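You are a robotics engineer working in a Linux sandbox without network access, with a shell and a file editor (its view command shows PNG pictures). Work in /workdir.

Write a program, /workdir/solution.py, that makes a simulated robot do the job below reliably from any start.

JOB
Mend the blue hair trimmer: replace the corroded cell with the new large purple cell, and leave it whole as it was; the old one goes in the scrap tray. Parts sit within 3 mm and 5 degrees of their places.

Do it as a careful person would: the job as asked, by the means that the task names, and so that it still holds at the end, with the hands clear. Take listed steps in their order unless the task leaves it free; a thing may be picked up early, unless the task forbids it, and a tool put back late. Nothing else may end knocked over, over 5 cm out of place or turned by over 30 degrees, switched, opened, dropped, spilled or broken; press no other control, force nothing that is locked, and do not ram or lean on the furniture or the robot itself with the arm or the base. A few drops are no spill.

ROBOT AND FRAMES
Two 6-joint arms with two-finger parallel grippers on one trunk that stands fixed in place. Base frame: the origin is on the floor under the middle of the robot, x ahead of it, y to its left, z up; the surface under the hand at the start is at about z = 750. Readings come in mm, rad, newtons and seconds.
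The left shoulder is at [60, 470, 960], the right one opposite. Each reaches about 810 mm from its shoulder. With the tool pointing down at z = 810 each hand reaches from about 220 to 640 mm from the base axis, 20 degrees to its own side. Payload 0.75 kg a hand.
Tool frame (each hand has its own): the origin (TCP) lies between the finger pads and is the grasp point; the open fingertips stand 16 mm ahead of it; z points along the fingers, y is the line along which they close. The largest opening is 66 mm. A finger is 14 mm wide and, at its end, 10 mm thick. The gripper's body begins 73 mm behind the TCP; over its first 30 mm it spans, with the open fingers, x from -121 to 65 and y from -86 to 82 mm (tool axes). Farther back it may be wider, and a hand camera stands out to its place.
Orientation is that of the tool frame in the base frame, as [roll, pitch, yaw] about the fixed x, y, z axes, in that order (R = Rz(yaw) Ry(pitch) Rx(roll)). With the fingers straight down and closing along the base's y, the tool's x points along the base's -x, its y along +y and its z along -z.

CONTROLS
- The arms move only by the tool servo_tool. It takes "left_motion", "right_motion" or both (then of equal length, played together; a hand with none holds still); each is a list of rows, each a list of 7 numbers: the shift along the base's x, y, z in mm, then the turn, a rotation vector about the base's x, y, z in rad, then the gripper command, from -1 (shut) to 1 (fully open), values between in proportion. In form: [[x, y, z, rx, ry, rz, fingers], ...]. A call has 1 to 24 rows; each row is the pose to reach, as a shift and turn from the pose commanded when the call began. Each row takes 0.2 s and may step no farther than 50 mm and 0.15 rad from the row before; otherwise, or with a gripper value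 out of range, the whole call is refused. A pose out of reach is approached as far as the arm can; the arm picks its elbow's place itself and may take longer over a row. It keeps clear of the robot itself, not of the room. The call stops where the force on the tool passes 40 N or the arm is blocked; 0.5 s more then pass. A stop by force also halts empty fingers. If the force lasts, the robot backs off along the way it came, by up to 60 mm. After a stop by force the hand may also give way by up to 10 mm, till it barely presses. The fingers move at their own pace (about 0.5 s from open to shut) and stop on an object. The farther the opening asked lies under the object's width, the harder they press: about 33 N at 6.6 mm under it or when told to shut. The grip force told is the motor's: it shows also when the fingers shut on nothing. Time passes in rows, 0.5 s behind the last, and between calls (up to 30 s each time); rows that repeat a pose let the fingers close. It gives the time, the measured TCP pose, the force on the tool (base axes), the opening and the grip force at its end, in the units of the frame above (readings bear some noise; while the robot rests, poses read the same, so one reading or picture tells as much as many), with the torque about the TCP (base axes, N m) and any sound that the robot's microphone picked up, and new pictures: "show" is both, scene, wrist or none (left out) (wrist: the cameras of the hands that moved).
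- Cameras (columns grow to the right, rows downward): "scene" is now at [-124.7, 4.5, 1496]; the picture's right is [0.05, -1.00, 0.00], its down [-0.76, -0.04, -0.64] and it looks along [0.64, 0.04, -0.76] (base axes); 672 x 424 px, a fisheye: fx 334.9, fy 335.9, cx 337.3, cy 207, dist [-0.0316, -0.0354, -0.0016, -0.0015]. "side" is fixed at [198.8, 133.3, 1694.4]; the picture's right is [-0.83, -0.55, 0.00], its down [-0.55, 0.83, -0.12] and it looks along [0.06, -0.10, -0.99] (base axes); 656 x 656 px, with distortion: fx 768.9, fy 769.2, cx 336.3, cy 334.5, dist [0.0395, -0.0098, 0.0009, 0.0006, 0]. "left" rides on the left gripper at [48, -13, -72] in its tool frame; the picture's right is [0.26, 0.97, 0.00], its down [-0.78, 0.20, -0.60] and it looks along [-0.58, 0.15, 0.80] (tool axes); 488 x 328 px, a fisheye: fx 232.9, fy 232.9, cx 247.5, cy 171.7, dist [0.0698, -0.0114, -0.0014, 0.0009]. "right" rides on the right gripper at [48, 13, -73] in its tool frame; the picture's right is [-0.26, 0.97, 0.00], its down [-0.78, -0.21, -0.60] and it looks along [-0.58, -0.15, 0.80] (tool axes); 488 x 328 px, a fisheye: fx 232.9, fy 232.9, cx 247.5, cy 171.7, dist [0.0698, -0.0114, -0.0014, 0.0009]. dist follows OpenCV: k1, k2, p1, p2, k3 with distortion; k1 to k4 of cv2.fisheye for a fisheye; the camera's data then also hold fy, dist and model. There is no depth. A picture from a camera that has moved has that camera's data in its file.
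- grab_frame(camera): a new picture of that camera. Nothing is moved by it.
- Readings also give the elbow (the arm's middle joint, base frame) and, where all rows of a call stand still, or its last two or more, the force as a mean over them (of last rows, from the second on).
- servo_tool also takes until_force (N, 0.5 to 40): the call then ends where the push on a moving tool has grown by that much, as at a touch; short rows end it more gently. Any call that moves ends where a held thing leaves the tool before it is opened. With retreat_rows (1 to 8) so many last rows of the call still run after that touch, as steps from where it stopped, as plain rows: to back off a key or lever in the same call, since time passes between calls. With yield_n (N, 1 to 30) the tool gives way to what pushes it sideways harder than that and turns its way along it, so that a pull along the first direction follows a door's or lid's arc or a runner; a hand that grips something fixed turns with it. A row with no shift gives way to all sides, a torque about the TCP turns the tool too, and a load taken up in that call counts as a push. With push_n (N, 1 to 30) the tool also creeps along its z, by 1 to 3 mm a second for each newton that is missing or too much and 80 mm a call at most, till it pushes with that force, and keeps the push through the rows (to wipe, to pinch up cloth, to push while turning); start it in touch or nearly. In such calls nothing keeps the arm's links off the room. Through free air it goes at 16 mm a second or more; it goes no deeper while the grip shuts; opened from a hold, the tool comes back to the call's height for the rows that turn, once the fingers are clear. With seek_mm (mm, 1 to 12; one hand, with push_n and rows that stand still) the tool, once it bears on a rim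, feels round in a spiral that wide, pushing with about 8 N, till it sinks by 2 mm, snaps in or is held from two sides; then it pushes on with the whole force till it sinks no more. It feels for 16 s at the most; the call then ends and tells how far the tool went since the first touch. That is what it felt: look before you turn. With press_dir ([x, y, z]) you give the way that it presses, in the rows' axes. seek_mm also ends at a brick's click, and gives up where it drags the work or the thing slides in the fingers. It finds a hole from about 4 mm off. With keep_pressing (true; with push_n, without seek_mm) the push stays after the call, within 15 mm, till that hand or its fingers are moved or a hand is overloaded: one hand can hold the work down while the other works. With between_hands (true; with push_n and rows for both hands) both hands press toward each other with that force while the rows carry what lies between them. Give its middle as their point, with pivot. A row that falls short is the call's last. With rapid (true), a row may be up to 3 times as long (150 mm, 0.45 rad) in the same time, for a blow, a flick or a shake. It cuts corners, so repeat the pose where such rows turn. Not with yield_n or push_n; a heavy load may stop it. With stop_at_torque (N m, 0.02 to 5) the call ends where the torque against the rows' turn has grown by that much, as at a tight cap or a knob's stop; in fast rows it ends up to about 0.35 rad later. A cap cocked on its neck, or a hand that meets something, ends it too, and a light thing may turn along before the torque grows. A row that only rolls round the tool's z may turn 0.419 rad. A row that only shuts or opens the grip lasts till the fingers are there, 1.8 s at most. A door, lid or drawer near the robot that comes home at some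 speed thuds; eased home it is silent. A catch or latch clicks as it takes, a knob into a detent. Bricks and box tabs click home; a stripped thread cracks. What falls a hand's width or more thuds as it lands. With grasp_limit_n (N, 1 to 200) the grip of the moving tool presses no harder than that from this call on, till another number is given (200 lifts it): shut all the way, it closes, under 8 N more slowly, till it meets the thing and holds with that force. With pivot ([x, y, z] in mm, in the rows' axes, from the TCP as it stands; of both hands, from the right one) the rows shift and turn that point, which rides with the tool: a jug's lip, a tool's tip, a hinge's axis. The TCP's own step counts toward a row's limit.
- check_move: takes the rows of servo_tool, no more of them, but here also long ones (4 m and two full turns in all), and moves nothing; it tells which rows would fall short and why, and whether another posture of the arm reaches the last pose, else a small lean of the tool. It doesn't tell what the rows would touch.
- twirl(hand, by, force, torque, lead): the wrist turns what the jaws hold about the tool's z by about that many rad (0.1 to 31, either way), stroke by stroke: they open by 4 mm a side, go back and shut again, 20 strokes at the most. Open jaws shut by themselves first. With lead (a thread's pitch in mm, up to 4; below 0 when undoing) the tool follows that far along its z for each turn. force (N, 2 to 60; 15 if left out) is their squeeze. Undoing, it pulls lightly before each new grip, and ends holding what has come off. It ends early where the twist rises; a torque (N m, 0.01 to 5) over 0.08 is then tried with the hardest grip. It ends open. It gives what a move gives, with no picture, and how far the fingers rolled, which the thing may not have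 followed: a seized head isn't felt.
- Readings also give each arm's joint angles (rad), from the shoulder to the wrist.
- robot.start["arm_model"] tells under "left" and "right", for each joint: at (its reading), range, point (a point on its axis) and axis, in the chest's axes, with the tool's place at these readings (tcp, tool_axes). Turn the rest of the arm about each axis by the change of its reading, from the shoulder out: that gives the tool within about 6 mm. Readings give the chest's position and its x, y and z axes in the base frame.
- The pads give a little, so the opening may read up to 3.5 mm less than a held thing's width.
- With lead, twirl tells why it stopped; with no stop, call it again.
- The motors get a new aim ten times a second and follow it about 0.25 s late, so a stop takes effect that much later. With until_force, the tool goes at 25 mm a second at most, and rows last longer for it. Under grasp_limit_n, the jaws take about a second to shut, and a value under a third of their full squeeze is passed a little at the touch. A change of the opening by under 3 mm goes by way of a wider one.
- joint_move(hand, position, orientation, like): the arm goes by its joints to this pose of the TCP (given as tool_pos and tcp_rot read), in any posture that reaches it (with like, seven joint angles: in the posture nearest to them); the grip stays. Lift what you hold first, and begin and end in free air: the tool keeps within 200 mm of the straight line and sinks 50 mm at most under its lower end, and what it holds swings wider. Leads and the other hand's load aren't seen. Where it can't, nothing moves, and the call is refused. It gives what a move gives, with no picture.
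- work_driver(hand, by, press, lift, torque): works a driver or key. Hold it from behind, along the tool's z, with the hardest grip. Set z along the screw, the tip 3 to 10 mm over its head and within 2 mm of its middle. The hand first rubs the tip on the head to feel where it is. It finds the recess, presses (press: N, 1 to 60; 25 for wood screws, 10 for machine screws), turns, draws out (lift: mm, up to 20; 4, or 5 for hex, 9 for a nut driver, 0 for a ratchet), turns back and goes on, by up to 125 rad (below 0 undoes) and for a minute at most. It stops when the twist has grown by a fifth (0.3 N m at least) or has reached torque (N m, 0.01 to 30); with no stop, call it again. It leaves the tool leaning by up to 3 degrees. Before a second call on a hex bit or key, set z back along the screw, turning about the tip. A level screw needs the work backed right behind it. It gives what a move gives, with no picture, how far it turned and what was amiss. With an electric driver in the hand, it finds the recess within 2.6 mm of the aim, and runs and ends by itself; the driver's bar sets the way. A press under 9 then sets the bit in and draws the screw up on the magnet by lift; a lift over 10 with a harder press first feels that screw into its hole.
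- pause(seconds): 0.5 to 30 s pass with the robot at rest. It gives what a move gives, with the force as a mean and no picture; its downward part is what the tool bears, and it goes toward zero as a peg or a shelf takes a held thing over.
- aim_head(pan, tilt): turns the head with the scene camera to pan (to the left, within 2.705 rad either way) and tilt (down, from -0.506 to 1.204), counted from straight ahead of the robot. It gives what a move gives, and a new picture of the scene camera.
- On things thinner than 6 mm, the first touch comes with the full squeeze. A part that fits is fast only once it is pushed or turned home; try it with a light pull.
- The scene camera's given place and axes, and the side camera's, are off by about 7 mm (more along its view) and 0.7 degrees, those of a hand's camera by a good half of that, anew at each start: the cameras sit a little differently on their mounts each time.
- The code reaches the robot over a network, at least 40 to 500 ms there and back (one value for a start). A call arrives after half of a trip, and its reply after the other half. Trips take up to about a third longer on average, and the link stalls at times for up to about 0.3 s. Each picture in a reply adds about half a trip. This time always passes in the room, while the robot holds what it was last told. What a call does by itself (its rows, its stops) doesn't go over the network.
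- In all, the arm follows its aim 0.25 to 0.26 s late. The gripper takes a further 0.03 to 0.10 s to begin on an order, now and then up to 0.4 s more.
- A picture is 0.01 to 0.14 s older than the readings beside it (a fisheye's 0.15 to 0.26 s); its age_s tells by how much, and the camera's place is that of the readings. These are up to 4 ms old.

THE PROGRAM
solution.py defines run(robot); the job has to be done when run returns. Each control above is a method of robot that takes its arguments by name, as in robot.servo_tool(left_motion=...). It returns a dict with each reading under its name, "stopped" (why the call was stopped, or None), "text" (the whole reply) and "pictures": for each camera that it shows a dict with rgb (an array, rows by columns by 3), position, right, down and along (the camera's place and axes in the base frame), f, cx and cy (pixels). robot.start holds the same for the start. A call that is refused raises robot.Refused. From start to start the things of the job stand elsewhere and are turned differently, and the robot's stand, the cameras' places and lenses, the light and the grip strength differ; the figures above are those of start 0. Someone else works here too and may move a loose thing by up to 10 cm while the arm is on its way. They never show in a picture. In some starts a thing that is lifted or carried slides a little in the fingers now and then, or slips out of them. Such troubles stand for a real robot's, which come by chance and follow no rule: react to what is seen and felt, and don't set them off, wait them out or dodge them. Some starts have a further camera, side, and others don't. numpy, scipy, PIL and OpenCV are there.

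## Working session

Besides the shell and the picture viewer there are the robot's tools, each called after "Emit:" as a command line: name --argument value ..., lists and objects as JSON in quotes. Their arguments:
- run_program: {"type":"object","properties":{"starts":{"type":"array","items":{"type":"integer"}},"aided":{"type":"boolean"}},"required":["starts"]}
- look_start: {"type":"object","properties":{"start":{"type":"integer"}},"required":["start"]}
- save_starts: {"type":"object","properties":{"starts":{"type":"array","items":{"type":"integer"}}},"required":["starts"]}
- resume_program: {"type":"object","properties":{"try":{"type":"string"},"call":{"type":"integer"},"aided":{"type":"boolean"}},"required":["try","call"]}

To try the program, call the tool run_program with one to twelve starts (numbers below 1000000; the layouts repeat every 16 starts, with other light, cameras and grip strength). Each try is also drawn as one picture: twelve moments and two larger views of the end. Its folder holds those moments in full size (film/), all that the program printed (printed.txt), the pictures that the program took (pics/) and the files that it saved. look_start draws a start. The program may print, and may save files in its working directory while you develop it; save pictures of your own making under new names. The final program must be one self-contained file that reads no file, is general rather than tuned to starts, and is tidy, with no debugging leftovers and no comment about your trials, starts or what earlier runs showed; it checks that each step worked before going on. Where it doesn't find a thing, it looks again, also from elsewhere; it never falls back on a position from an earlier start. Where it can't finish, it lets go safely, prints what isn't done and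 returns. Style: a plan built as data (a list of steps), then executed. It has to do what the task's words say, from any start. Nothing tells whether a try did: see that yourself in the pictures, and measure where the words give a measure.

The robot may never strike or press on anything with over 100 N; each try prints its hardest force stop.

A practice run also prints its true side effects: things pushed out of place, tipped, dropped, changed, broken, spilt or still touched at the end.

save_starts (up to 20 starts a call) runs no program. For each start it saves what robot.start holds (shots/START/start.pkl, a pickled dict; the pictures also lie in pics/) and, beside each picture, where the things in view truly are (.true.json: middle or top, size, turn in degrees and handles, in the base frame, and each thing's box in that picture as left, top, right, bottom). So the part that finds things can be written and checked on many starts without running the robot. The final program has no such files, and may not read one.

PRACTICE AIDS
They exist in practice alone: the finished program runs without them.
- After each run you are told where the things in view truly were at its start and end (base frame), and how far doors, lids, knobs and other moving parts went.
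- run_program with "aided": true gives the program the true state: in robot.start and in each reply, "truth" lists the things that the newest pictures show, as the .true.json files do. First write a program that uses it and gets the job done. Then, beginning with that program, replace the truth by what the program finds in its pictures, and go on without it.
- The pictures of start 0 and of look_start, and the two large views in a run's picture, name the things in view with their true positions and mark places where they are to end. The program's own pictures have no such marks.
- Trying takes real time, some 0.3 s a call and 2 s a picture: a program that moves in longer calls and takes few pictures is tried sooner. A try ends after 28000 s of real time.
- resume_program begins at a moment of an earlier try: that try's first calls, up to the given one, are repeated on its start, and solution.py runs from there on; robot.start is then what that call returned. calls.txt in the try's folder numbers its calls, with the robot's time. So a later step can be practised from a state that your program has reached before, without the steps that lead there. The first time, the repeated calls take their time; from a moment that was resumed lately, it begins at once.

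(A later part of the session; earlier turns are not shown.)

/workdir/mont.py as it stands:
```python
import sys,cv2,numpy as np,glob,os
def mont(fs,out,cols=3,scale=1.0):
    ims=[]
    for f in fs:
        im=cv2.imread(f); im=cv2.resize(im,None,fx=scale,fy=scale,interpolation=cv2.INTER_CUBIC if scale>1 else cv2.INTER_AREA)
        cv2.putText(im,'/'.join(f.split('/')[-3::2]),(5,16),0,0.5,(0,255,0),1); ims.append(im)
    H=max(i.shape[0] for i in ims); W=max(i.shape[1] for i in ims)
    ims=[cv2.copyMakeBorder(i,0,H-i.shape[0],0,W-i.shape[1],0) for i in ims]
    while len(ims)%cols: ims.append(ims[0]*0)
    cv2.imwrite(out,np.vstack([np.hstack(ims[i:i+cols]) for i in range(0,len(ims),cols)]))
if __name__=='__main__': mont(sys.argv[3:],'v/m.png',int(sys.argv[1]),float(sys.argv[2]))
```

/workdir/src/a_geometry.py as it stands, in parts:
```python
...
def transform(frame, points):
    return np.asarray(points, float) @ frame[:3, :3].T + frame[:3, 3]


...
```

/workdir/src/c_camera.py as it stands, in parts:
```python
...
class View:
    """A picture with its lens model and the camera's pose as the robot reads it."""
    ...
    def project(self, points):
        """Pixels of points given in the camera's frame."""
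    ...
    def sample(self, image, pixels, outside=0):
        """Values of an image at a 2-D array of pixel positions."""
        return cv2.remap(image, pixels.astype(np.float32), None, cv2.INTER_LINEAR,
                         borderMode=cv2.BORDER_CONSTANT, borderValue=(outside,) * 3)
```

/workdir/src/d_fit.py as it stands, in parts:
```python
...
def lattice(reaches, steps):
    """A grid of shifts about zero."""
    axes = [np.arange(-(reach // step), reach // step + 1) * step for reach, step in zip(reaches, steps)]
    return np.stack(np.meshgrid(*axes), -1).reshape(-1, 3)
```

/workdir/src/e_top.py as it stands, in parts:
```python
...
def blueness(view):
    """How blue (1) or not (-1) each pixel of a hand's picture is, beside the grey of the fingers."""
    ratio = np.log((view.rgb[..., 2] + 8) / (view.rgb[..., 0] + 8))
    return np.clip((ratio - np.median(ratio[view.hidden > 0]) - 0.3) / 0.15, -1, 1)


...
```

```bash
cd /workdir && sed -n '/^TRY 3.0/,$p' runs/040_start50/out.txt | grep -E "see|held|lower 0|Done|Trou" | cut -c1-150; echo; sed -n '1,/^TRY/p' runs/040_start50/out.txt | grep -B12 -A3 "Trouble" | cut -c1-150
```

```text
[572] see r cover 1.00/148 at [507.7  -5.3 740.3] -113.7 d=[ 0.1  0.1 -0. ] [-0.4 -0.3 -0. ] err=[8.6 7.2 2.6] [ 0.8 -1.9  1.5]
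[574] see r cover 1.00/186 at [507.3  -6.2 740.2] -113.8 d=[ 1.1  0.1 -0.1] [-0.6 -0.  -0.1] err=[8.6 7.3 2.6] [ 0.9 -2.   1.5]
[583] see r cover 0.98/221 at [507.7  -5.9 741. ] -113.7 d=[0.6 0.2 0.7] [-0.4  0.  -0. ] err=[8.8 8.2 2.7] [ 0.8 -2.   1.5]
[589] held r cover 0.97/187 d=[ 1.1 -0.4 -0.4] [-0.8  0.1 -0.1] w=44.8
[592] see r loaded 0.70/131 at [402.   -7.5 752.1] -114.3 d=[-0.3 -3.   2.1] [ 1.2  2.  -1.1] err=[8.9 8.8 2.2] [ 0.7 -2.1  1.5]
[594] held r cover 0.97/188 d=[-0.  -0.1 -0.1] [-0.  -0.1  0.1] w=44.8
[602] lower 0 r t=1022.1 e=[ 0.9 -0.3  0.1] [ 0.1 -0.2  0.2] F=[-0.4 -1.1  3.6] w=44.8 m=0.24
[609] see r loaded 0.72/78 at [401.  -18.6 752.8] -113.6 d=[10.2 -0.4  2.8] [-0.6  0.2  0.1] err=[9.7 8.3 1.1] [ 0.3 -2.3  1.7]
[611] see r loaded 0.74/138 at [399.7 -16.8 749.5] -114.3 d=[-0.5 -2.4 -0.5] [ 1.2  1.6 -1.1] err=[ 9.9  8.6 -0.2] [ 0.3 -2.   1.8]
[613] held r cover 0.97/187 d=[ 0. -0.  0.] [-0.1  0.1 -0. ] w=44.8
[622] lower 0 r t=1054.7 e=[ 0.5  0.1 -0.6] [ 0.1 -0.1 -0.2] F=[ 3.  -1.2  2. ] w=44.8 m=0.24
[629] see r loaded 0.56/88 at [393.4 -22.7 750. ] -118.6 d=[ 7.3 -8.3  0. ] [ 0.2  1.1 -5.1] err=[10.7  8.2 -0. ] [ 0.1 -1.8  1.9]
[631] see r loaded 0.75/87 at [398.5 -24.8 748.1] -115.8 d=[ 7.2 -2.8 -1.9] [ 0.1 -0.9 -2.3] err=[10.7  8.2 -0. ] [ 0.1 -1.8  1.9]
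[633] held r cover 0.96/185 d=[ 0.  -0.1 -0. ] [-0.1 -0.  -0. ] w=44.8
[640] lower 0 r t=1085.3 e=[-1.6  0.6  2.5] [0.3 0.4 0.2] F=[ 3.2 -1.4  4.9] w=44.8 m=0.20
[647] see r loaded 0.73/124 at [393.1 -27.4 750.5] -116.0 d=[ 5.3 -7.1  0.5] [ 1.7  1.8 -0.4] err=[10.9  8.4  1.4] [ 0.2 -2.2  2. ]
[649] held r cover 0.97/181 d=[0.4 0.  0.3] [ 0.1 -1.3  0. ] w=44.8
[658] lower 0 r t=1112.5 e=[-0.5  0.9  2.5] [ 0.  0. -0.] F=[ 4.7 -1.9  3.5] w=44.8 m=0.15
[666] see r closed 0.93/149 at [396.7 -28.7 750.9] -115.2 d=[-0.7  1.   0.9] [ 0.6 -1.4  0.6] err=[11.2  8.6  1. ] [-0.5 -1.8  1.9]
[670] see r closed 0.90/113 at [394.1 -35.6 758.6] -116.5 d=[7.6 1.2 8.6] [-1.2 -3.8 -1.2] err=[10.6  7.9 -0. ] [ 0.1 -1.9  1.7]
[673] see r closed 0.98/63 at [396.5 -24.9 750.4] -115.2 d=[-3.  -1.3  0.4] [0.  0.8 0.2] err=[ 9.4  9.3 -9.4] [ 3.1 -3.6  2.7]
[686] see r closed 0.86/82 at [398.5 -27.6 748.8] -115.3 d=[-1.4  1.8 -1.2] [-1.7 -1.2  0. ] err=[ 9.9  6.1 -8.7] [ 3.6 -3.   2.6]
Done fit r cam 14 dy 3.0 n 4 -> NO

STEP survey log 0 t 0.0
[6] see l closed 0.72/75 at [469.1  29.  759. ] -10.3 d=[ 3.5 -0.9  9. ] [ 0.5 -4.1 -0.2] err=[0. 0. 0.] [0. 0. 0.]
STEP take_cover_off log 6 t 12.9
[6] plan l wide cost 5.6 at [-20.    0.    4.5] axis [  0.   0. -10.] roll 0 open 66.0 goal [424.5  30.2] -110
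[9] see l closed 0.96/118 at [463.3  24.9 737.7] 168.2 d=[ -0.3  -5.5 -12.3] [  3.8  -1.8 178.3] err=[ 0.7  0.1 -8.9] [0.8 3.2 0.2]
Trouble: the trimmer lies elsewhere
[13] plan l wide cost 8.4 at [5.  0.  4.5] axis [-2.5  0.  -9.7] roll 0 open 66.0 goal [365.5  63.6] -92
[16] see l closed 0.97/137 at [462.9  21.2 751.2] 167.7 d=[2.  2.9 1.2] [ 0.7 -1.3 -0.6] err=[-1.   1.4  2.1] [-0.5  1.2  0.1]
[18] see l closed 0.88/163 at [463.8  24.3 750.1] 168.1 d=[ 2.1 -0.7  0.1] [ 0.5 -0.1 -0.3] err=[0.4 3.2 0.5] [-0.7  0.5  0.8]
--
[56] at grasp l t=125.0 e=[ 0.8  0.  -0.5] [ 0.  -0.2 -0. ] F=[0.3 0.1 1.5] w=65.7 m=0.20
[57] gripped l t=126.7 e=[ 0.3  0.3 -0.7] [0.  0.  0.1] F=[-0.4  0.2  4.6] w=40.4 m=0.20
[60] see r closed 0.89/133 at [360.6  61.5 749.9] -91.7 d=[ 2.4 -4.9 -0.1] [-1.1 -2.5 -0.2] err=[0. 0. 0.] [0. 0. 0.]
[62] see r closed 0.86/159 at [365.2  62.3 747.6] -91.6 d=[ 1.7  0.  -2.4] [-1.   0.3  0. ] err=[ 2.8 -1.8 -0.8] [ 2.4 -1.   0.2]
[68] see r closed 0.88/168 at [364.7  62.8 750. ] -91.3 d=[ 1.1 -0.5  0. ] [-0.8 -0.8  0.2] err=[2.  0.1 1.3] [ 2.1 -1.8  0.3]
[71] at grasp r t=150.5 e=[-0.7  0.7  0.6] [0.2 0.1 0.2] F=[-6.1  3.1 -2.2] w=66.0 m=0.23
[72] gripped r t=152.2 e=[-0.7  0.4  0.9] [0.1 0.  0.2] F=[-0.4  0.2 -2.4] w=44.5 m=0.23
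[73] pull 5 r t=153.4 e=[ 0.6 -0.8 -0.2] [-0.  -0.4 -0.2] F=[-5.1  1.6 -0.2] w=44.5 m=0.23
[74] pull 10 r t=154.9 e=[ 1.2 -1.4  0.1] [-0.2 -0.6 -0.2] F=[-11.4   6.4  -4.7] w=44.5 m=0.23
[75] pull 16 r t=156.6 e=[ 2.4 -2.5  0.5] [-0.5 -1.  -0.2] F=[-9.2  3.8 -7. ] w=44.5 m=0.23
[76] pull 24 r t=158.2 e=[ 3.4 -4.   0.5] [-0.8 -1.5 -0.3] F=[-11.8   4.9  -7. ] w=44.5 m=0.24
[77] pull 45.0 r t=160.5 e=[ 7.3 -8.2  3.4] [-2.1 -3.4 -0.3] F=[-16.    7.2 -18.6] w=44.5 m=0.24
Trouble: the cover doesn't come off
[94] see l closed 0.86/66 at [363.4  64.2 747.7] -92.0 d=[-0.2 -1.9 -2.3] [-0.1  0.1 -0.6] err=[ 7.7 -2.5  6.2] [-0.3  2.7  0.5]
[96] see l closed 0.87/117 at [364.3  64.  751.4] -91.7 d=[-0.1 -0.4  1.4] [ 0.1  0.2 -0.1] err=[ 8.3 -2.5  7.3] [-0.4  2.7  0.8]
[100] see l closed 1.00/126 at [363.3  60.3 750.4] 87.8 d=[ 3.6 -1.2  0.4] [  3.    0.7 179.6] err=[ 8.7 -2.6  5.9] [-0.5  2.8  0.8]
Trouble: the trimmer lies elsewhere
[105] plan l wide cost 4.8 at [5.  0.  4.5] axis [ 2.5 -0.  -9.7] roll 0 open 66.0 goal [423.5   0.2] -112
[107] see l closed 0.90/141 at [366.7  51.1 751.9] 87.5 d=[-8.9 -3.5  1.9] [ 1.5  1.7 -0.4] err=[ 8.7 -2.3  4.3] [-1.2  2.7  0.7]
[109] see l closed 0.96/188 at [363.4  60.5 749.5] 87.8 d=[ 0.3  0.2 -0.5] [ 0.3 -0.2 -0.2] err=[4.1 4.  2. ] [0.4 1.8 1.2]
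```

```bash
cd /workdir && ls runs/040_start50/ov | head -20; python mont.py 2 0.7 runs/040_start50/ov/006_closed.jpg runs/040_start50/ov/009_closed.jpg runs/040_start50/ov/016_closed.jpg runs/040_start50/ov/100_closed.jpg; cat src/e_top.py
```

```text
006_closed.jpg
009_closed.jpg
016_closed.jpg
018_closed.jpg
025_closed.jpg
031_closed.jpg
033_closed.jpg
043_closed.jpg
047_closed.jpg
049_closed.jpg
053_closed.jpg
060_closed.jpg
062_closed.jpg
068_closed.jpg
094_closed.jpg
096_closed.jpg
100_closed.jpg
107_closed.jpg
109_closed.jpg
117_closed.jpg


# ---------------------------------------------------------------- searching the bench from above

MAP_STEP = 2.5
MAP_CORNER = np.array([170.0, -650.0])
MAP_POINTS = MAP_CORNER + MAP_STEP * np.moveaxis(np.mgrid[:220, :520], 0, -1)


def top_view(view, z):
    """Log colours of the level plane at a height, on the map's grid, and where the picture shows it."""
    pixels = view.project(transform(inverse(view.pose), np.dstack([MAP_POINTS, np.full(MAP_POINTS.shape[:2], z)])))
    return np.log(view.sample(view.rgb, pixels) + 8), view.sample(np.float32(view.hidden == 0), pixels) > 0.99


def likeness(colour, logs, shown):
    """How much (0 to 1) each point of a top view has the named colour."""
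    red, blue = logs[..., 0] - logs[..., 1], logs[..., 2] - logs[..., 1]
    magenta = np.clip(np.minimum(red, blue) / 0.2, 0, 1)
    bluish = np.clip((blue - red + 0.2) / 0.3, 0, 1)
    measures = {
        "blue": lambda: (blue - red) / 0.3 - magenta,
        "grey": lambda: np.maximum((blue - red + 0.22) / 0.18, magenta),
        "purple": lambda: magenta * bluish,
        "pink": lambda: magenta * (1.2 - bluish),
        "red": lambda: np.minimum((red - 0.45) / 0.25, (blue + 0.7 * red) / 0.2 - 0.5) - magenta,
        "white": lambda: (logs.min(2) - cv2.blur(logs.min(2), (15, 15))) / 0.3,
    }
    return np.float32(np.clip(measures[colour](), 0, 1) * shown)


def other_cell(view, shape, seen):
    """Whether what fits a cell's shape is the other cell: the two differ only in colour."""
    if not shape.round:
        return False
    pixels = view.project(transform(seen, lattice((20, 4, 0), (4, 4, 1)) + (9, 0, 0)))
    return np.median(likeness(shape.colour, np.log(view.sample(view.rgb, pixels[None]) + 8), True)) < 0.5


def covered(points, first, last, half_width):
    """Which points, given in a thing's frame, lie on a rectangle along its x."""
    return (points[..., 0] >= first) & (points[..., 0] <= last) & (np.abs(points[..., 1]) <= half_width)


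def sightings(view, shape, count=3):
    """Where a picture shows a shape's colours, the likeliest first: pairs of poses, one for each way round."""
    colour, first, last, half_width, height = shape.body
    logs, shown = top_view(view, shape.rest_z + height)
    body, half_length = likeness(colour, logs, shown), (last - first) / 2
    size = int(math.hypot(half_length + 15, half_width + 15) / MAP_STEP)
    offsets = MAP_STEP * np.moveaxis(np.mgrid[-size:size + 1, -size:size + 1], 0, -1)
    best, yaws = np.zeros_like(body), np.zeros_like(body)
    for yaw in np.radians(range(0, 180, 5)):
        points = offsets @ rotation(UP * yaw)[:2, :2]
        inner = covered(points, -half_length, half_length, half_width)
        around = (covered(points, -half_length - 14, half_length + 14, half_width + 14)
                  & ~covered(points, -half_length - 4, half_length + 4, half_width + 4))
        kernel = np.float32(inner / inner.sum() - 1.5 * around / around.sum())
        score = cv2.filter2D(body, -1, kernel, borderType=cv2.BORDER_REPLICATE)
        yaws[score > best] = yaw
        best = np.maximum(best, score)

    def marked(frame):
        local = (MAP_POINTS - frame[:2, 3]) @ frame[:2, :2]
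        return likeness(shape.mark[0], logs, shown)[covered(local, *shape.mark[1:])].sum() if shape.mark else 0

    found = []
    while len(found) < count and best.max() > 0.2:
        index = np.unravel_index(best.argmax(), best.shape)
        both = [flat_pose(*MAP_POINTS[index], yaws[index] + turn, shape.rest_z) @ pose((-(first + last) / 2, 0, 0))
                for turn in (0, math.pi)]
        found.append(sorted(both, key=marked, reverse=True))
        best[np.linalg.norm(MAP_POINTS - MAP_POINTS[index], axis=2) < half_length + 20] = 0
    return found


def blueness(view):
    """How blue (1) or not (-1) each pixel of a hand's picture is, beside the grey of the fingers."""
    ratio = np.log((view.rgb[..., 2] + 8) / (view.rgb[..., 0] + 8))
    return np.clip((ratio - np.median(ratio[view.hidden > 0]) - 0.3) / 0.15, -1, 1)


def fallen_pose(views, shape, guess):
    """The pose of the cover or the closed trimmer, whichever way up it lies, from several pictures of a hand.

    From starts all the way round, the cover's outline is moved onto the blue. The edges and the white button
    choose among the results.
    """
    hull, button = COVER.hull[::2] - COVER.middle, lattice((6, 3, 0), (3, 3, 1)) + BUTTON.points.mean(0)
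    blues = [cv2.morphologyEx(cv2.medianBlur(blueness(view), 3), cv2.MORPH_CLOSE, np.ones((13, 13)))
             * (view.hidden == 0) for view in views]
    scale = np.array([1, 1, 1, 0.01, 0.01, 0.01])

    def mismatch(change, start):
        total = 0.0
        for view, blue in zip(views, blues):
            pixels = view.project(transform(inverse(view.pose) @ moved(start, change * scale), hull))
            mask = cv2.fillConvexPoly(np.zeros_like(view.hidden), cv2.convexHull(np.int32(pixels + 0.5)), 1)
            total -= cv2.mean(blue, mask)[0] * cv2.countNonZero(mask)
        return total

    def merit(view, result):
        blue = view.sample(blueness(view) * (view.hidden == 0), view.project(transform(result.seen, button[None])))
        return result.count * result.share - 20 * blue.mean() * BUTTON.curve(result.seen)[1].all()

    results = []
    for yaw, roll in itertools.product((0, math.pi), np.radians(range(0, 360, 45))):
        start = raised(guess, 10) @ pose(COVER.middle, rotation(UP * yaw) @ rotation((roll, 0, 0)))
        change = optimize.minimize(mismatch, np.zeros(6), (start,), "Nelder-Mead", options=dict(
            initial_simplex=12 * np.eye(7, 6), xatol=0.5, fatol=20, maxfev=400)).x
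        frame = moved(start, change * scale) @ pose(-COVER.middle)
        fits = [best_fit(view, shape.edges, inverse(view.pose) @ frame, (5, 5, 5, 0.15, 0.06, 0.05),
                         lattice((4, 4, 4), (2, 2, 2))) for view in views]
        results.append((sum(map(merit, views, fits)), views[-1].pose @ fits[-1].seen))
    return max(results, key=lambda result: result[0])[1]


def bare_bench(view):
    """The map's points that show bare bench: large, bright, even areas and the joints between them."""
    logs, shown = top_view(view, BENCH_Z + 4)
    logs = cv2.GaussianBlur(logs, (0, 0), 0.8)
    slope = np.hypot(*np.gradient(logs, axis=(0, 1))).max(2)
    warm = logs[..., 2] - logs[..., 0] < 0.05
    even = shown & warm & (slope < 0.035) & (logs[..., 1] > np.percentile(logs[shown, 1], 80) - 0.8)
    labels, _ = ndimage.label(ndimage.binary_opening(even, iterations=2))
    largest = np.argsort(-np.bincount(labels.ravel(), minlength=3)[1:])[:2] + 1
    gaps = [ndimage.distance_transform_edt(labels != label) if (labels == label).sum() > 2500
            else np.full(labels.shape, 99.0) for label in largest]
    bare = (np.minimum(*gaps) <= 2) | (gaps[0] + gaps[1] <= 11)
    specks, _ = ndimage.label(~bare)
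    return bare | (np.bincount(specks.ravel())[specks] < 40)


def at_points(grid, points):
    """A map's values at points."""
    index = np.clip(np.round((points[..., :2] - MAP_CORNER) / MAP_STEP).astype(int), 0, np.array(grid.shape) - 1)
    return grid[index[..., 0], index[..., 1]]


def footprint(thing, border=0.0):
    """The map's points that a thing stands over, or that lie within so many mm of it."""
    corners = (transform(thing.pose, thing.shape.hull)[:, :2] - MAP_CORNER) / MAP_STEP
    mask = np.zeros(MAP_POINTS.shape[:2], np.uint8)
    cv2.fillConvexPoly(mask, cv2.convexHull(np.int32(np.round(corners[:, ::-1]))), 1)
    return ndimage.distance_transform_edt(mask == 0) * MAP_STEP <= border


class Room:
    """How much free bench there is round each point: what is bare, less the given things and taken places."""

    def __init__(self, bare, things, taken, snags):
        self.snags = snags
        for point in taken:
            bare = bare & (np.linalg.norm(MAP_POINTS - point, axis=2) > 60)
        clear = np.ones_like(bare)
        for thing in things:
            clear &= ~footprint(thing)
        self.free, self.clear = (MAP_STEP * (ndimage.distance_transform_edt(mask) - ndimage.distance_transform_edt(~mask))
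                                 for mask in (bare & clear, clear))

    def spots(self, shape, near, shunned=None):
        """(cost, pose) of the free places for a shape that leave room to work on the thing `shunned`.

        Cheap ones are roomy, like the pose `near`, toward the middle of the bench, and reached over free bench.
        """
        low, high = shape.hull.min(0), shape.hull.max(0)
        free = np.where(footprint(shunned, high[1] + 33), 0, self.free) if shunned else self.free
        spine = np.linspace(low[0] + high[1], high[0] - high[1], 7)
        ways = lattice((400, 600, 0), (20, 20, 1))[:, :2]
        places, lengths = near[:2, 3] + ways, np.linalg.norm(ways, axis=1)
        passed = transform(near, np.outer(spine, (1, 0, 0)))[:, :2] + np.linspace(0, ways, 12)[:, :, None]
        costs = (lengths * (1 / 120 + (at_points(self.free, passed).min(2) < high[1]).mean(0) / 90)
                 + (np.maximum(np.abs(places[:, 1]) - 180, 0) / 60) ** 2)
        for turn in np.radians(range(-180, 180, 10)):
            axes = rotation(UP * (yaw_of(near) + turn))
            gaps = at_points(free, places[:, None] + spine[:, None] * axes[:2, 0]).min(1) - high[1]
            totals = costs + abs(turn) + (np.maximum(45 - gaps, 0) / 12) ** 2
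            for place, cost in zip(places[gaps > 8], totals[gaps > 8]):
                yield cost, pose((*place, shape.rest_z), axes)
```

View /workdir/v/m.png

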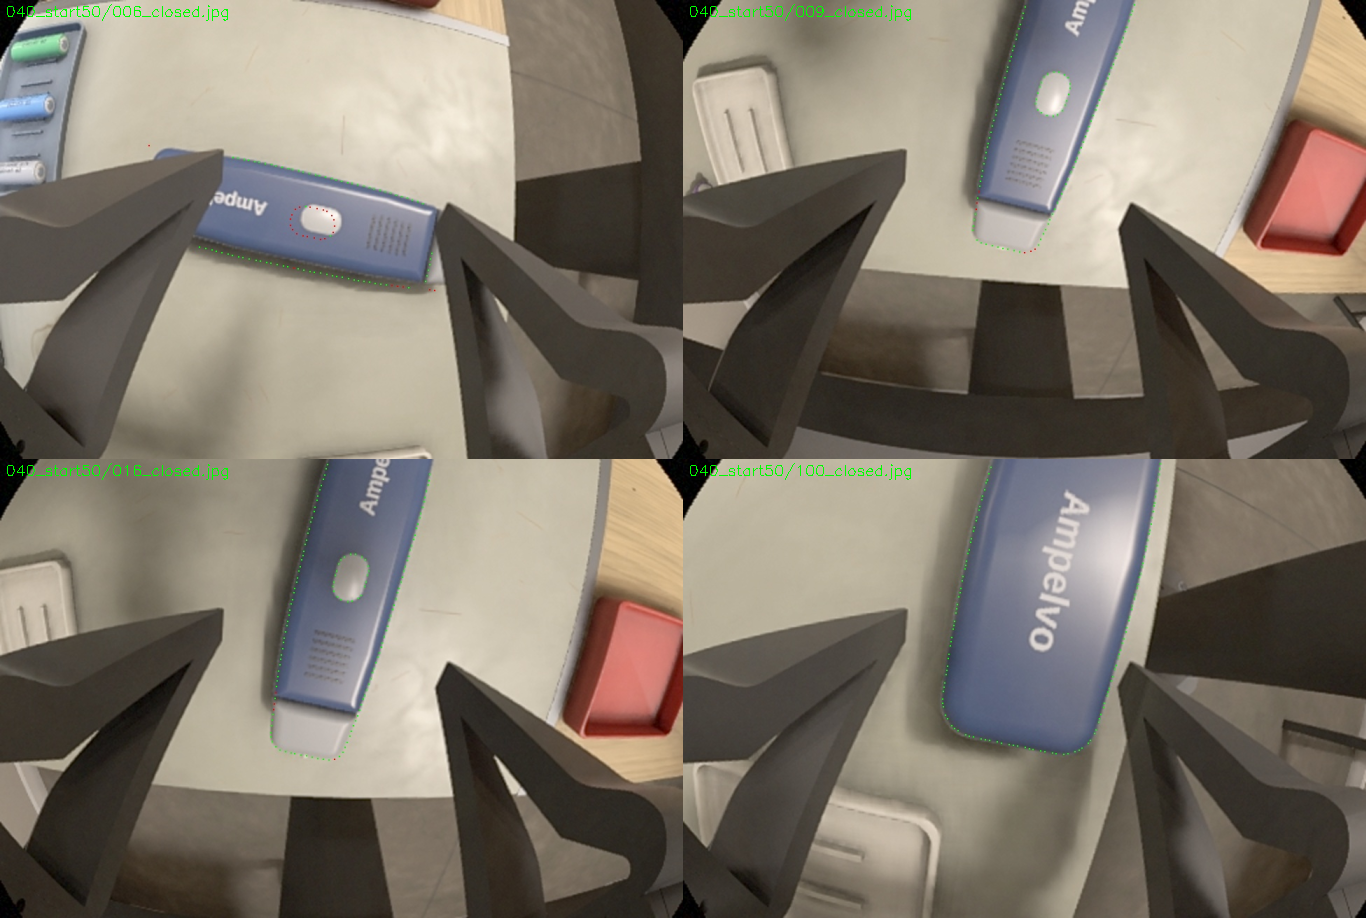

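```bash
cd /workdir && cat src/e_shapes.py src/d_fit.py
```

```text
# ---------------------------------------------------------------- shapes (mm)
# The trimmer's frame lies on the bench under its middle, x toward the tail; the cover shares it.
# A cell's frame is at its middle, with the white plus end toward -x.

DARKER = (-0.33, -0.33, -0.33)
BRIGHTER = (0.33, 0.33, 0.33)
LESS_RED = (-0.7, -0.3, 0.0)
MORE_RED = (0.7, 0.3, 0.0)
BLUER = (-0.9, 0.0, 0.55)
BODY_HALF_WIDTH = CubicSpline((-59.5, -30, 0, 30, 60, 90), (21.2, 22.57, 22.36, 22.25, 21.1, 19.2))
RIM_Z = 11.5
CELL_SEAT = pose((52.3, 0, 13))


# edges: what is fitted to a picture; hull: points round the thing; rest_z: its frame's height on the
# bench; body: (colour, from x, to x, half width, height) of the patch that it is sought by; mark: the
# like of a patch that tells its ends apart; doubt: how well a fit can tell its three shifts and three turns.
class Shape(namedtuple("Shape", "edges hull rest_z body mark doubt")):
    @property
    def colour(self):
        return self.body[0]

    @property
    def round(self):
        return self.colour in ("pink", "purple")

    @property
    def middle(self):
        return (self.hull.min(0) + self.hull.max(0)) / 2


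def body_outline(inset):
    corner, radius = np.linspace(math.pi / 2, 0, 7), 8 - inset
    x = np.r_[np.linspace(-59.5, 83.5, 14), 85.5 + radius * np.cos(corner)]
    return np.c_[x, BODY_HALF_WIDTH(x) - 8 + radius * np.r_[np.ones(14), np.sin(corner)]]


def nose_outline(inset):
    corner, radius = np.linspace(0, math.pi / 2, 7), 8.2 - inset
    x = np.r_[-82.3 - radius * np.cos(corner), -59.5]
    return np.c_[x, np.interp(x, (-88, -59.5), (19.3, 21.7)) - 8.2 + radius * np.r_[np.sin(corner), 1]]


def rounded(side_z, face_z):
    """(height, inset) pairs of a rounded edge between a side and the top or bottom face."""
    return [(side_z + (face_z - side_z) * math.sin(angle), abs(face_z - side_z) * (1 - math.cos(angle)))
            for angle in np.linspace(0, math.pi / 2, 6)]


def housing(outline, levels):
    half = np.array([(x, y, z) for z, inset in levels for x, y in outline(inset)])
    return np.vstack([half, half * (1, -1, 1)])


def patch(first, last, half_width, z, radius=0.5):
    """A closed clockwise line round a level rectangle with rounded corners."""
    angles = np.linspace(0, math.pi / 2, 6)
    x, y = (last - first) / 2 - radius * (1 - np.sin(angles)), half_width - radius * (1 - np.cos(angles))
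    x, y = np.r_[x, x[::-1], -x, -x[::-1], x[0]], np.r_[y, -y[::-1], -y, y[::-1], y[0]]
    return np.c_[x + (first + last) / 2, y, np.full(len(x), z)]


def cylinder(first, last, radius, z=0.0, flat=0.0):
    angles = np.linspace(0, 2 * math.pi, 33)
    y = radius * np.cos(angles) + flat * np.sign(np.cos(angles))
    return np.vstack([np.c_[np.full(33, x), y, z + radius * np.sin(angles)] for x in (first, last)])


def ring(x, radius, z, tint):
    points = cylinder(x, x, radius, z)[:33][::-1]
    return Seam(points, points - (x, 0, z), tint)


NOSE = housing(nose_outline, rounded(5, 0) + rounded(22.3, 26))
BUTTON = Seam(patch(-7.6, 12.8, 6.6, 29.2, 6.3), UP, MORE_RED)


def closed_trimmer():
    body = housing(body_outline, rounded(5, 0) + rounded(23, 27))
    edges = [Solid(body, LESS_RED, [Solid(NOSE + (1.5, 0, 0))]),
             Solid(NOSE, None, [Solid(body - (1.5, 0, 0))]),
             Seam([(-59.5, -17.5, 27), (-59.5, 17.5, 27)], UP, LESS_RED), BUTTON]
    x = np.linspace(-58, 84, 15)
    for side in (1, -1):
        line = np.c_[x, side * BODY_HALF_WIDTH(x), np.full(15, RIM_Z)]
        edges.append(Seam(line[::side], (0, side, 0), (-0.3, 0, 1.0)))
    return Shape(edges, np.vstack([body, NOSE]), BENCH_Z,
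                 ("blue", -59, 93, 20, 23), ("grey", -88, -63, 17), (0.3, 0.3, 0.5, 0.02, 0.008, 0.005))


def loose_cover():
    body = housing(body_outline, [(RIM_Z, 0)] + rounded(23, 27))
    return Shape([Solid(body, BLUER), BUTTON], body, BENCH_Z - 9.7,
                 ("blue", -59, 93, 20, 23), ("white", -6, 11, 5), (0.3, 0.3, 0.6, 0.03, 0.008, 0.005))


def open_trimmer(loaded):
    body = housing(body_outline, rounded(5, 0) + [(RIM_Z, -0.2)])
    nose = Solid(NOSE, None, [Solid(body - (1.5, 0, 0))])
    motor = Solid(cylinder(-47.5, -10.9, 10.6, 11.5, 3.8), BRIGHTER, [nose])
    cell = [Solid(cylinder(19.8, 84.7, 9.5, 13), (0.6, 0, 0.3))] if loaded else []
    contact = Solid(np.vstack([patch(14.6, 18.1, 7.1, z) for z in (8, 17.3)]), (1.0, -0.5, -0.5), [motor] + cell)
    side = np.c_[body_outline(1.8), np.full(21, RIM_Z)]
    edges = [nose, motor, contact,
             Solid(body, DARKER, [Solid(NOSE + (1.5, 0, 0)), motor] + cell),
             Seam(np.vstack([side, side[::-1] * (1, -1, 1)]), UP, DARKER, [motor, nose] + cell),
             Seam(patch(-7.9, 12.5, 14.3, 7.7), UP, (-0.5, 0, 1.0), [motor, contact] + cell),
             Seam(patch(-2.7, 7.3, 5, 15.2), UP, (0.6, 0.3, 0), [motor, contact])]
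    if loaded:
        edges += cell + [ring(34.1, 9.5, 13, (0.5, -1.5, 0.5))]
    else:
        edges += [Seam(patch(33.4, 44.1, 5.8, 1.5), UP, BRIGHTER, [motor, contact]),
                  Seam(patch(44.1, 71.5, 4.5, 1.5), UP, DARKER, [motor, contact])]
    return Shape(edges, np.vstack([body, NOSE]), BENCH_Z,
                 ("grey", -88, 92, 20, 12), ("blue", -8, 12, 13), (0.3, 0.3, 0.6, 0.04, 0.01, 0.005))


def loose_cell(colour):
    sleeve = Solid(cylinder(-17.4, 32.5, 8.9), (0.7, -1.5, 0.8), [Solid(cylinder(-31.6, -16.4, 8.9))])
    cap = Solid(cylinder(-31.6, -17.4, 8.9), None, [Solid(cylinder(-18.4, 32.5, 8.9))])
    return Shape([sleeve, cap, ring(-17.4, 8.9, 0, (0, -1, 0))], cylinder(-32.5, 32.5, 9), BENCH_Z + 9,
                 (colour, -17, 32, 7.5, 2), ("white", -31, -19, 7), (0.3, 0.3, 0.8, 3.0, 0.03, 0.008))


def scrap_tray():
    walls = np.vstack([patch(-58, 58, 46, z, 8) for z in (0, 24)])
    return Shape([Solid(walls, (0.7, -1.0, -0.2))], walls, BENCH_Z,
                 ("red", -56, 56, 44, 15), None, (2, 2, 15, 0.1, 0.1, 0.03))


CLOSED, LOADED, EMPTY, COVER = closed_trimmer(), open_trimmer(True), open_trimmer(False), loose_cover()
# A cover on its back has a shape of its own, whose frame is turned over so that its z points up again.
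UPTURN = turned(pose(), (math.pi, 0, 0), COVER.middle)
UPTURNED = COVER._replace(edges=[Solid(transform(UPTURN, COVER.hull), BLUER)], mark=None)


def tilt_of(shape, frame):
    """How far a shape at a pose is from lying level; a cell's roll doesn't count."""
    return math.asin(abs(frame[2, 0])) if shape.round else math.acos(min(frame[2, 2], 1))


def finger_edges(width):
    """The fingertips' outline as the hand's camera sees it, in the tool frame."""
    edges = []
    for side in (1, -1):
        line = np.array([(14.8, 16.3, -15), (8.9, 0.5, 17), (-1.5, 0.5, 15.8), (-19.9, 5.6, -35)])
        line = ((line + (0, width / 2, 0)) * (1, side, 1))[::-side]
        for start, end in zip(line, line[1:]):
            trim = 1.2 * unit(end - start)
            edges.append(Seam([start + trim, end - trim], (0.5, 0, -0.85), DARKER))
    return edges


def finger_solids(width):
    tip = np.array([(14.8, 16.3, -15), (8.9, 0.5, 17), (-1.5, 0.5, 15.8), (-19.9, 5.6, -35),
                    (-30, 8, -62), (20, 6, -35), (24, 40, -45), (20, 40, -70)])
    return [Solid((tip + (0, width / 2, 0)) * (1, side, 1)) for side in (1, -1)]


# ---------------------------------------------------------------- fitting shapes to pictures

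def densify(line, spacing=1.0):
    along = np.r_[0, np.cumsum(np.linalg.norm(np.diff(line[:, :3], axis=0), axis=1))]
    places = np.linspace(0, along[-1], int(along[-1] / spacing) + 2)
    return np.stack([np.interp(places, along, column) for column in line.T], 1)


class Solid:
    """A convex part. Its outline is an edge, across which the colour changes by `tint` going in."""

    def __init__(self, points, tint=None, behind=()):
        self.points, self.tint, self.behind = np.asarray(points, float), tint, behind

    def curve(self, seen):
        rays = unit(transform(seen, self.points))
        axis = unit(unit(rays.min(0) + rays.max(0)) + unit(rays.mean(0)))
        side = unit(np.cross(axis, (0.3, 0.9, -0.3)))
        flat = rays @ np.stack([side, np.cross(axis, side)], 1) / np.maximum(rays @ axis, 0.02)[:, None]
        order = cv2.convexHull(flat.astype(np.float32), returnPoints=False)[:, 0]
        points = densify(self.points[np.r_[order, order[0]]])
        return points, np.ones(len(points), bool)

    def mask(self, view, seen):
        image = np.zeros(view.rgb.shape[:2], np.uint8)
        pixels = view.project(transform(seen, self.curve(seen)[0]))
        return cv2.fillPoly(image, [np.round(pixels).astype(np.int32)], 1)


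class Seam:
    """A line on a surface; seen from outside, the colour to its right differs by `tint`."""

    def __init__(self, points, normals, tint, behind=()):
        line = densify(np.hstack([points, np.broadcast_to(normals, np.shape(points))]))
        self.points, self.normals, self.tint, self.behind = line[:, :3], unit(line[:, 3:]), tint, behind

    def curve(self, seen):
        toward_camera = unit(inverse(seen)[:3, 3] - self.points)
        return self.points, (toward_camera * self.normals).sum(1) > 0.25


def edge_points(view, features, seen):
    """Points about 4 pixels apart on the visible edges: 3-D places, image normals, tints."""
    height, width = view.hidden.shape
    found = []
    for feature in features:
        points, visible = feature.curve(seen)
        pixels = view.project(transform(seen, points))
        steps = np.gradient(pixels, axis=0)
        along = np.cumsum(np.linalg.norm(steps, axis=1))
        visible = visible & (np.diff(along // 4, prepend=0) > 0)
        blocked = view.hidden
        for solid in feature.behind:
            blocked = blocked | cv2.dilate(solid.mask(view, seen), np.ones((3, 3)))
        column, row = np.round(pixels).astype(int).T
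        visible &= (column > 2) & (column < width - 3) & (row > 2) & (row < height - 3)
        visible[visible] = blocked[row[visible], column[visible]] == 0
        normals = unit(steps[visible]) @ np.array([[0, 1], [-1, 0]])
        tints = np.tile(feature.tint if feature.tint is not None else (0, 0, 0), (visible.sum(), 1))
        found.append(np.hstack([points[visible], normals, tints]))
    found = np.vstack(found)
    return found[:, :3], found[:, 3:5], found[:, 5:]


def match_edges(view, pixels, normals, tints, reach):
    """How far along each normal the best edge lies, and how much it counts (0 to 1)."""
    offsets = np.arange(-reach - 1.5, reach + 1.51, 0.5)
    tangents = normals[:, ::-1] * (1, -1)
    lines = pixels[:, None] + offsets[None, :, None] * normals[:, None]
    colours = sum(view.sample(view.tone, lines + side * tangents[:, None]) for side in (-1.3, 0, 1.3)) / 3
    change = colours[:, 4:] - colours[:, :-4]
    offsets = offsets[2:-2]
    strength = np.where(tints.any(1)[:, None], np.einsum("nkc,nc->nk", change, tints),
                        np.linalg.norm(change, axis=2) / 1.7)
    before, middle, after = strength[:, :-2], strength[:, 1:-1], strength[:, 2:]
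    peaks = (middle > before) & (middle >= after) & (middle > 0)
    merit = peaks * np.sqrt(np.abs(middle)) * np.exp(-0.5 * (offsets[1:-1] / (0.7 * reach)) ** 2)
    rows, best = np.arange(len(pixels)), merit.argmax(1)
    before, middle, after = before[rows, best], middle[rows, best], after[rows, best]
    fraction = 0.5 * (before - after) / np.minimum(before - 2 * middle + after, -1e-6)
    weights = peaks[rows, best] * np.clip((middle - 0.25) / 0.9, 0, 1)
    return offsets[1:-1][best] + 0.5 * np.clip(fraction, -1, 1), weights


Fit = namedtuple("Fit", "seen share count information")


def fit(view, features, guess, spread):
    """Refine a thing's pose in the camera's frame.

    `spread` is how uncertain the guess is: three shifts and three turns in the thing's own axes.
    Gives the pose, the share and number of its edges that were found, and what they tell of it.
    """
    seen = guess
    stiffness = np.diag(1 / np.asarray(spread, float) ** 2)
    for reach in (7, 5, 4, 3, 3, 2.5):
        points, normals, tints = edge_points(view, features, seen)
        if len(points) < 10:
            return Fit(guess, 0.0, 0, None)
        pixels = view.project(transform(seen, points))
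        offsets, weights = match_edges(view, pixels, normals, tints, reach)
        slopes = np.stack([((view.project(transform(seen, points + 0.1 * axis)) - pixels) * normals).sum(1)
                           for axis in np.eye(3)], 1) / 0.1
        jacobian = np.hstack([slopes, np.cross(points, slopes)])
        pull = difference(np.eye(4), inverse(seen) @ guess)
        step = np.zeros(6)
        for scale in np.array([0.6, 0.4, 0.3, 0.25, 0.25]) * reach:
            misses = offsets - jacobian @ step
            trust = weights / (1 + (misses / scale) ** 2) ** 2 / max(1.0, scale) ** 2
            step = np.linalg.solve(jacobian.T * trust @ jacobian + stiffness,
                                   jacobian.T * trust @ offsets + stiffness @ pull)
        seen = seen @ moved(np.eye(4), step)
    good = (weights > 0.2) & (np.abs(offsets - jacobian @ step) < 1.2)
    return Fit(seen, good.sum() / max(len(good), 40), int(good.sum()), jacobian.T * trust @ jacobian)


def best_fit(view, features, guess, spread, shifts, yaws=(0.0,)):
    """Like `fit`, but first looks for the thing at these shifts and yaws from the guess."""
    points, normals, tints = edge_points(view, features, guess)
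    tinted = np.flatnonzero(tints.any(1))
    if len(tinted) < 12:
        return Fit(guess, 0.0, 0, None)
    chosen = tinted[::max(1, len(tinted) // 60)]
    points, normals, tints = points[chosen], normals[chosen], tints[chosen]
    contrast = []
    for yaw in yaws:
        pixels = view.project(transform(guess, points @ rotation(UP * yaw).T + shifts[:, None]))
        change = view.sample(view.tone, pixels + 3 * normals) - view.sample(view.tone, pixels - 3 * normals)
        contrast.append(np.clip((change * tints).sum(2), -1, 2).mean(1))
    contrast = np.array(contrast)
    best = Fit(guess, 0.0, 0, None)
    for nudge in (None, None, None, (0, 0, 5), (0, 0, -5), (0, 2, 0), (0, -2, 0)):
        if nudge is None:
            turn, place = np.unravel_index(contrast.argmax(), contrast.shape)
            contrast[:, np.linalg.norm(shifts - shifts[place], axis=1) < 4] = -9
            start = pose(shifts[place], rotation(UP * yaws[turn]))
        else:
            so_far = inverse(guess) @ best.seen
            start = pose(so_far[:3, 3] + nudge, rotation(UP * yaw_of(so_far)))
        best = max(best, fit(view, features, guess @ start, spread), key=lambda result: result.share)
        if best.share > 0.88 or (nudge and best.share < 0.4):
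            break
    return best


def lattice(reaches, steps):
    """A grid of shifts about zero."""
    axes = [np.arange(-(reach // step), reach // step + 1) * step for reach, step in zip(reaches, steps)]
    return np.stack(np.meshgrid(*axes), -1).reshape(-1, 3)
```

```bash
cd /workdir && ls -la runs/*/log.pkl | awk '{print $5/1e6, $9}' | tail -40 | tr '\n' ';'; cat src/c_camera.py; cat > t43.py <<'EOF'
from dev import *
import glob
PAT={'nose':lattice((8,12,0),(4,4,1))+(-75,0,26),'tail':lattice((8,12,0),(4,4,1))+(78,0,27),'button':lattice((6,3,0),(3,3,1))+(2.6,0,29.2)}
rows=[]
for d in sorted(glob.glob('runs/0[34]*')):
    if not (os.path.exists(d+'/log.pkl') and os.path.exists(d+'/notes.pkl')): continue
    try: start,log=pickle.load(open(d+'/log.pkl','rb')); notes=pickle.load(open(d+'/notes.pkl','rb'))
    except Exception as e: print(d,e); continue
    for N in notes:
        if N['name'] not in('closed','cover') or N['share']<0.6: continue
        pics=log[N['n']-1][2].get('pictures') or {}
        if N['hand'] not in pics: continue
        v=View(pics[N['hand']]); v.hidden=np.unpackbits(N['hidden'])[:v.hidden.size].reshape(v.hidden.shape)
        b=blueness(v); out=[]
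        for k,P in PAT.items():
            px=v.project(transform(N['seen'],P[None])); vis=v.sample(np.float32(v.hidden==0),px)>0.99
            out.append(v.sample(b,px)[vis].mean() if vis.mean()>0.3 else np.nan)
        rows.append((d[5:],N['n'],N['name'],N['held'],N['share'],*out))
pickle.dump(rows,open('/tmp/rows.pkl','wb'))
for nm in('closed','cover'):
    R=np.array([r[4:] for r in rows if r[2]==nm],float); print(nm,len(R))
    for i,k in enumerate(PAT):
        x=R[:,i+1]; x=x[~np.isnan(x)]; print(' ',k,len(x),np.histogram(x,[-1.01,-.8,-.5,0,.5,.8,1.01])[0])
for r in rows:
    if (r[2]=='closed' and r[5]>0) or r[6]<0 or r[7]>0: print(r[:4],'%.2f n %.2f t %.2f b %.2f'%r[4:])
EOF
python t43.py 2>&1 | tail -70
```

```text
6.42608 runs/023_start13/log.pkl;4.80879 runs/024_start19/log.pkl;6.29155 runs/025_start20/log.pkl;29.0275 runs/027_start0/log.pkl;29.071 runs/027_start11/log.pkl;22.0515 runs/027_start13/log.pkl;29.1015 runs/027_start2/log.pkl;32.0671 runs/027_start3/log.pkl;22.9861 runs/027_start4/log.pkl;1.95219 runs/028_start13/log.pkl;5.46602 runs/029_start13/log.pkl;33.2123 runs/030_start1/log.pkl;29.0344 runs/030_start10/log.pkl;31.6147 runs/030_start12/log.pkl;25.5551 runs/030_start13/log.pkl;23.0194 runs/030_start14/log.pkl;31.6914 runs/030_start15/log.pkl;29.0573 runs/030_start5/log.pkl;33.6553 runs/030_start6/log.pkl;32.1142 runs/030_start7/log.pkl;31.1019 runs/030_start9/log.pkl;23.4865 runs/033_start10/log.pkl;28.3856 runs/035_start48/log.pkl;28.385 runs/035_start49/log.pkl;31.3448 runs/035_start50/log.pkl;28.3741 runs/035_start51/log.pkl;22.4779 runs/035_start52/log.pkl;28.3825 runs/035_start53/log.pkl;28.3751 runs/035_start54/log.pkl;29.8383 runs/035_start55/log.pkl;28.9232 runs/035_start56/log.pkl;29.8296 runs/035_start57/log.pkl;30.8469 runs/035_start59/log.pkl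;0.485812 runs/036_start58/log.pkl;10.6275 runs/037_start58/log.pkl;10.6264 runs/038_start58/log.pkl;62.0286 runs/040_start50/log.pkl;41.2612 runs/040_start57/log.pkl;56.8836 runs/040_start58/log.pkl;47.8212 runs/040_start59/log.pkl;

# ---------------------------------------------------------------- cameras

class View:
    """A picture with its lens model and the camera's pose as the robot reads it."""

    def __init__(self, picture):
        self.rgb = picture["rgb"].astype(np.float32)
        self.tone = np.sqrt(self.rgb + 4)
        axes = np.array([picture["right"], picture["down"], picture["along"]], float).T
        self.pose = pose(picture["position"], Rotation.from_matrix(axes).as_matrix())
        self.focal = np.array([picture["f"], picture.get("fy", picture["f"])], float)
        self.centre = np.array([picture["cx"], picture["cy"]], float)
        self.dist = np.r_[np.array(picture.get("dist", ()), float), np.zeros(5)][:5]
        self.fisheye = picture.get("model") == "fisheye"
        self.hidden = np.zeros(self.rgb.shape[:2], np.uint8)

    def hide(self, solid, frame):
        """Leave out of account what a solid at a pose covers."""
        self.hidden |= cv2.dilate(solid.mask(self, inverse(self.pose) @ frame), np.ones((9, 9)))

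    def project(self, points):
        """Pixels of points given in the camera's frame."""
        x, y, z = np.moveaxis(points, -1, 0)
        k = self.dist
        if self.fisheye:
            radius = np.hypot(x, y) + 1e-9
            angle = np.minimum(np.arctan2(radius, z), 1.45)
            a = angle * angle
            scale = angle * (1 + a * (k[0] + a * (k[1] + a * (k[2] + a * k[3])))) / radius
            u, v = x * scale, y * scale
        else:
            x, y = x / np.maximum(z, 1), y / np.maximum(z, 1)
            a = np.minimum(x * x + y * y, 1.5)
            scale = 1 + a * (k[0] + a * (k[1] + a * k[4]))
            u = x * scale + 2 * k[2] * x * y + k[3] * (a + 2 * x * x)
            v = y * scale + k[2] * (a + 2 * y * y) + 2 * k[3] * x * y
        return np.stack([u, v], -1) * self.focal + self.centre

    def sample(self, image, pixels, outside=0):
        """Values of an image at a 2-D array of pixel positions."""
        return cv2.remap(image, pixels.astype(np.float32), None, cv2.INTER_LINEAR,
                         borderMode=cv2.BORDER_CONSTANT, borderValue=(outside,) * 3)
('035_start55', 279, 'closed', False) 1.00 n -1.00 t -0.59 b -1.00
('035_start57', 7, 'closed', False) 0.94 n -0.86 t -0.35 b -0.80
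('035_start59', 6, 'closed', False) 0.88 n -0.98 t -0.27 b -0.57
('035_start59', 8, 'closed', False) 0.96 n -1.00 t -0.13 b -0.80
('035_start59', 89, 'cover', False) 1.00 n -1.00 t 1.00 b 0.08
('035_start59', 231, 'cover', False) 1.00 n nan t 1.00 b 0.44
('035_start59', 233, 'cover', False) 0.95 n nan t 1.00 b 0.24
('035_start59', 241, 'cover', False) 0.97 n nan t 1.00 b 0.74
('035_start59', 297, 'closed', False) 0.83 n nan t 0.38 b 0.95
('040_start50', 9, 'closed', False) 0.96 n nan t -0.72 b -0.71
('040_start50', 16, 'closed', False) 0.97 n nan t -0.73 b -0.92
('040_start50', 18, 'closed', False) 0.88 n nan t -0.89 b -1.00
('040_start50', 25, 'closed', False) 0.84 n nan t -1.00 b -1.00
('040_start50', 31, 'closed', True) 0.80 n nan t -0.95 b -1.00
('040_start50', 33, 'closed', True) 0.84 n nan t -0.92 b -1.00
('040_start50', 43, 'closed', False) 0.85 n nan t -0.59 b -0.88
('040_start50', 47, 'closed', False) 0.80 n 0.31 t nan b -0.98
('040_start50', 49, 'closed', False) 0.86 n 1.00 t nan b -0.99
('040_start50', 53, 'closed', False) 0.69 n 1.00 t nan b nan
('040_start50', 60, 'closed', False) 0.89 n 0.98 t -0.66 b -0.98
('040_start50', 62, 'closed', False) 0.86 n 1.00 t -0.77 b -0.99
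('040_start50', 68, 'closed', False) 0.88 n 0.96 t -0.84 b -1.00
('040_start50', 94, 'closed', False) 0.86 n 0.66 t nan b nan
('040_start50', 96, 'closed', False) 0.87 n 1.00 t nan b -0.96
('040_start50', 197, 'cover', False) 1.00 n nan t 0.99 b 0.24
('040_start50', 206, 'cover', False) 1.00 n nan t 0.99 b 0.27
('040_start50', 314, 'cover', False) 1.00 n nan t 0.99 b 0.05
('040_start50', 323, 'cover', False) 1.00 n nan t 0.99 b 0.28
('040_start50', 337, 'cover', True) 1.00 n nan t -0.19 b -1.00
('040_start50', 357, 'cover', True) 1.00 n nan t -0.56 b -1.00
('040_start50', 376, 'cover', True) 1.00 n nan t -0.12 b -1.00
('040_start50', 452, 'cover', False) 1.00 n nan t 0.99 b 0.13
('040_start50', 461, 'cover', False) 0.99 n nan t 0.99 b 0.45
('040_start50', 497, 'cover', True) 1.00 n nan t -0.04 b -1.00
('040_start50', 666, 'closed', False) 0.93 n -0.66 t -0.08 b -1.00
('040_start57', 7, 'closed', False) 0.96 n -0.85 t -0.33 b -0.80
('040_start57', 235, 'closed', False) 0.69 n 0.24 t 0.86 b -0.07
('040_start57', 237, 'closed', False) 0.72 n 0.48 t 0.82 b 0.31
('040_start57', 274, 'closed', False) 0.65 n -0.66 t 1.00 b 0.37
('040_start57', 297, 'closed', False) 0.62 n -0.70 t 0.93 b 0.09
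('040_start57', 349, 'closed', False) 0.64 n -0.71 t 0.92 b 0.18
('040_start57', 355, 'closed', False) 0.62 n -0.99 t nan b 0.72
('040_start57', 377, 'closed', False) 0.67 n -0.68 t 0.88 b 0.20
('040_start57', 383, 'closed', False) 0.63 n -0.97 t nan b 0.66
('040_start57', 402, 'closed', False) 0.65 n -0.71 t 0.85 b 0.19
('040_start57', 414, 'closed', False) 0.62 n -0.58 t 0.87 b 0.26
('040_start57', 420, 'closed', False) 0.66 n -0.96 t nan b 0.65
('040_start58', 85, 'cover', False) 1.00 n -1.00 t -0.85 b -0.99
('040_start58', 588, 'closed', False) 0.94 n -1.00 t -0.15 b nan
('040_start59', 6, 'closed', False) 0.96 n -0.98 t -0.27 b -0.62
('040_start59', 8, 'closed', False) 0.92 n -0.99 t -0.13 b -0.71
('040_start59', 85, 'cover', False) 1.00 n -1.00 t 1.00 b 0.12
('040_start59', 88, 'cover', False) 1.00 n nan t 1.00 b 0.52
('040_start59', 90, 'cover', False) 0.96 n nan t 1.00 b 0.37
('040_start59', 93, 'cover', False) 0.98 n nan t 1.00 b 0.74
('040_start59', 180, 'cover', False) 1.00 n -1.00 t 1.00 b 0.23
('040_start59', 183, 'cover', False) 1.00 n nan t 1.00 b 0.52
('040_start59', 185, 'cover', False) 0.95 n nan t 1.00 b 0.27
('040_start59', 189, 'cover', False) 0.99 n nan t 1.00 b 0.74
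('040_start59', 213, 'cover', False) 0.98 n nan t 1.00 b 0.50
('040_start59', 222, 'cover', False) 1.00 n nan t 1.00 b 0.67
('040_start59', 224, 'cover', False) 1.00 n nan t 1.00 b 0.66
('040_start59', 229, 'cover', False) 0.95 n nan t 1.00 b 0.84
('040_start59', 234, 'cover', True) 1.00 n nan t 0.93 b 0.19
('040_start59', 339, 'closed', False) 0.85 n -0.89 t nan b 0.15
('040_start59', 393, 'cover', False) 1.00 n -1.00 t 1.00 b 0.07
('040_start59', 396, 'cover', False) 1.00 n nan t 1.00 b 0.42
('040_start59', 398, 'cover', False) 1.00 n nan t 1.00 b 0.21
('040_start59', 407, 'cover', False) 0.98 n nan t 1.00 b 0.37
('040_start59', 504, 'closed', False) 0.67 n nan t 1.00 b 0.23
```

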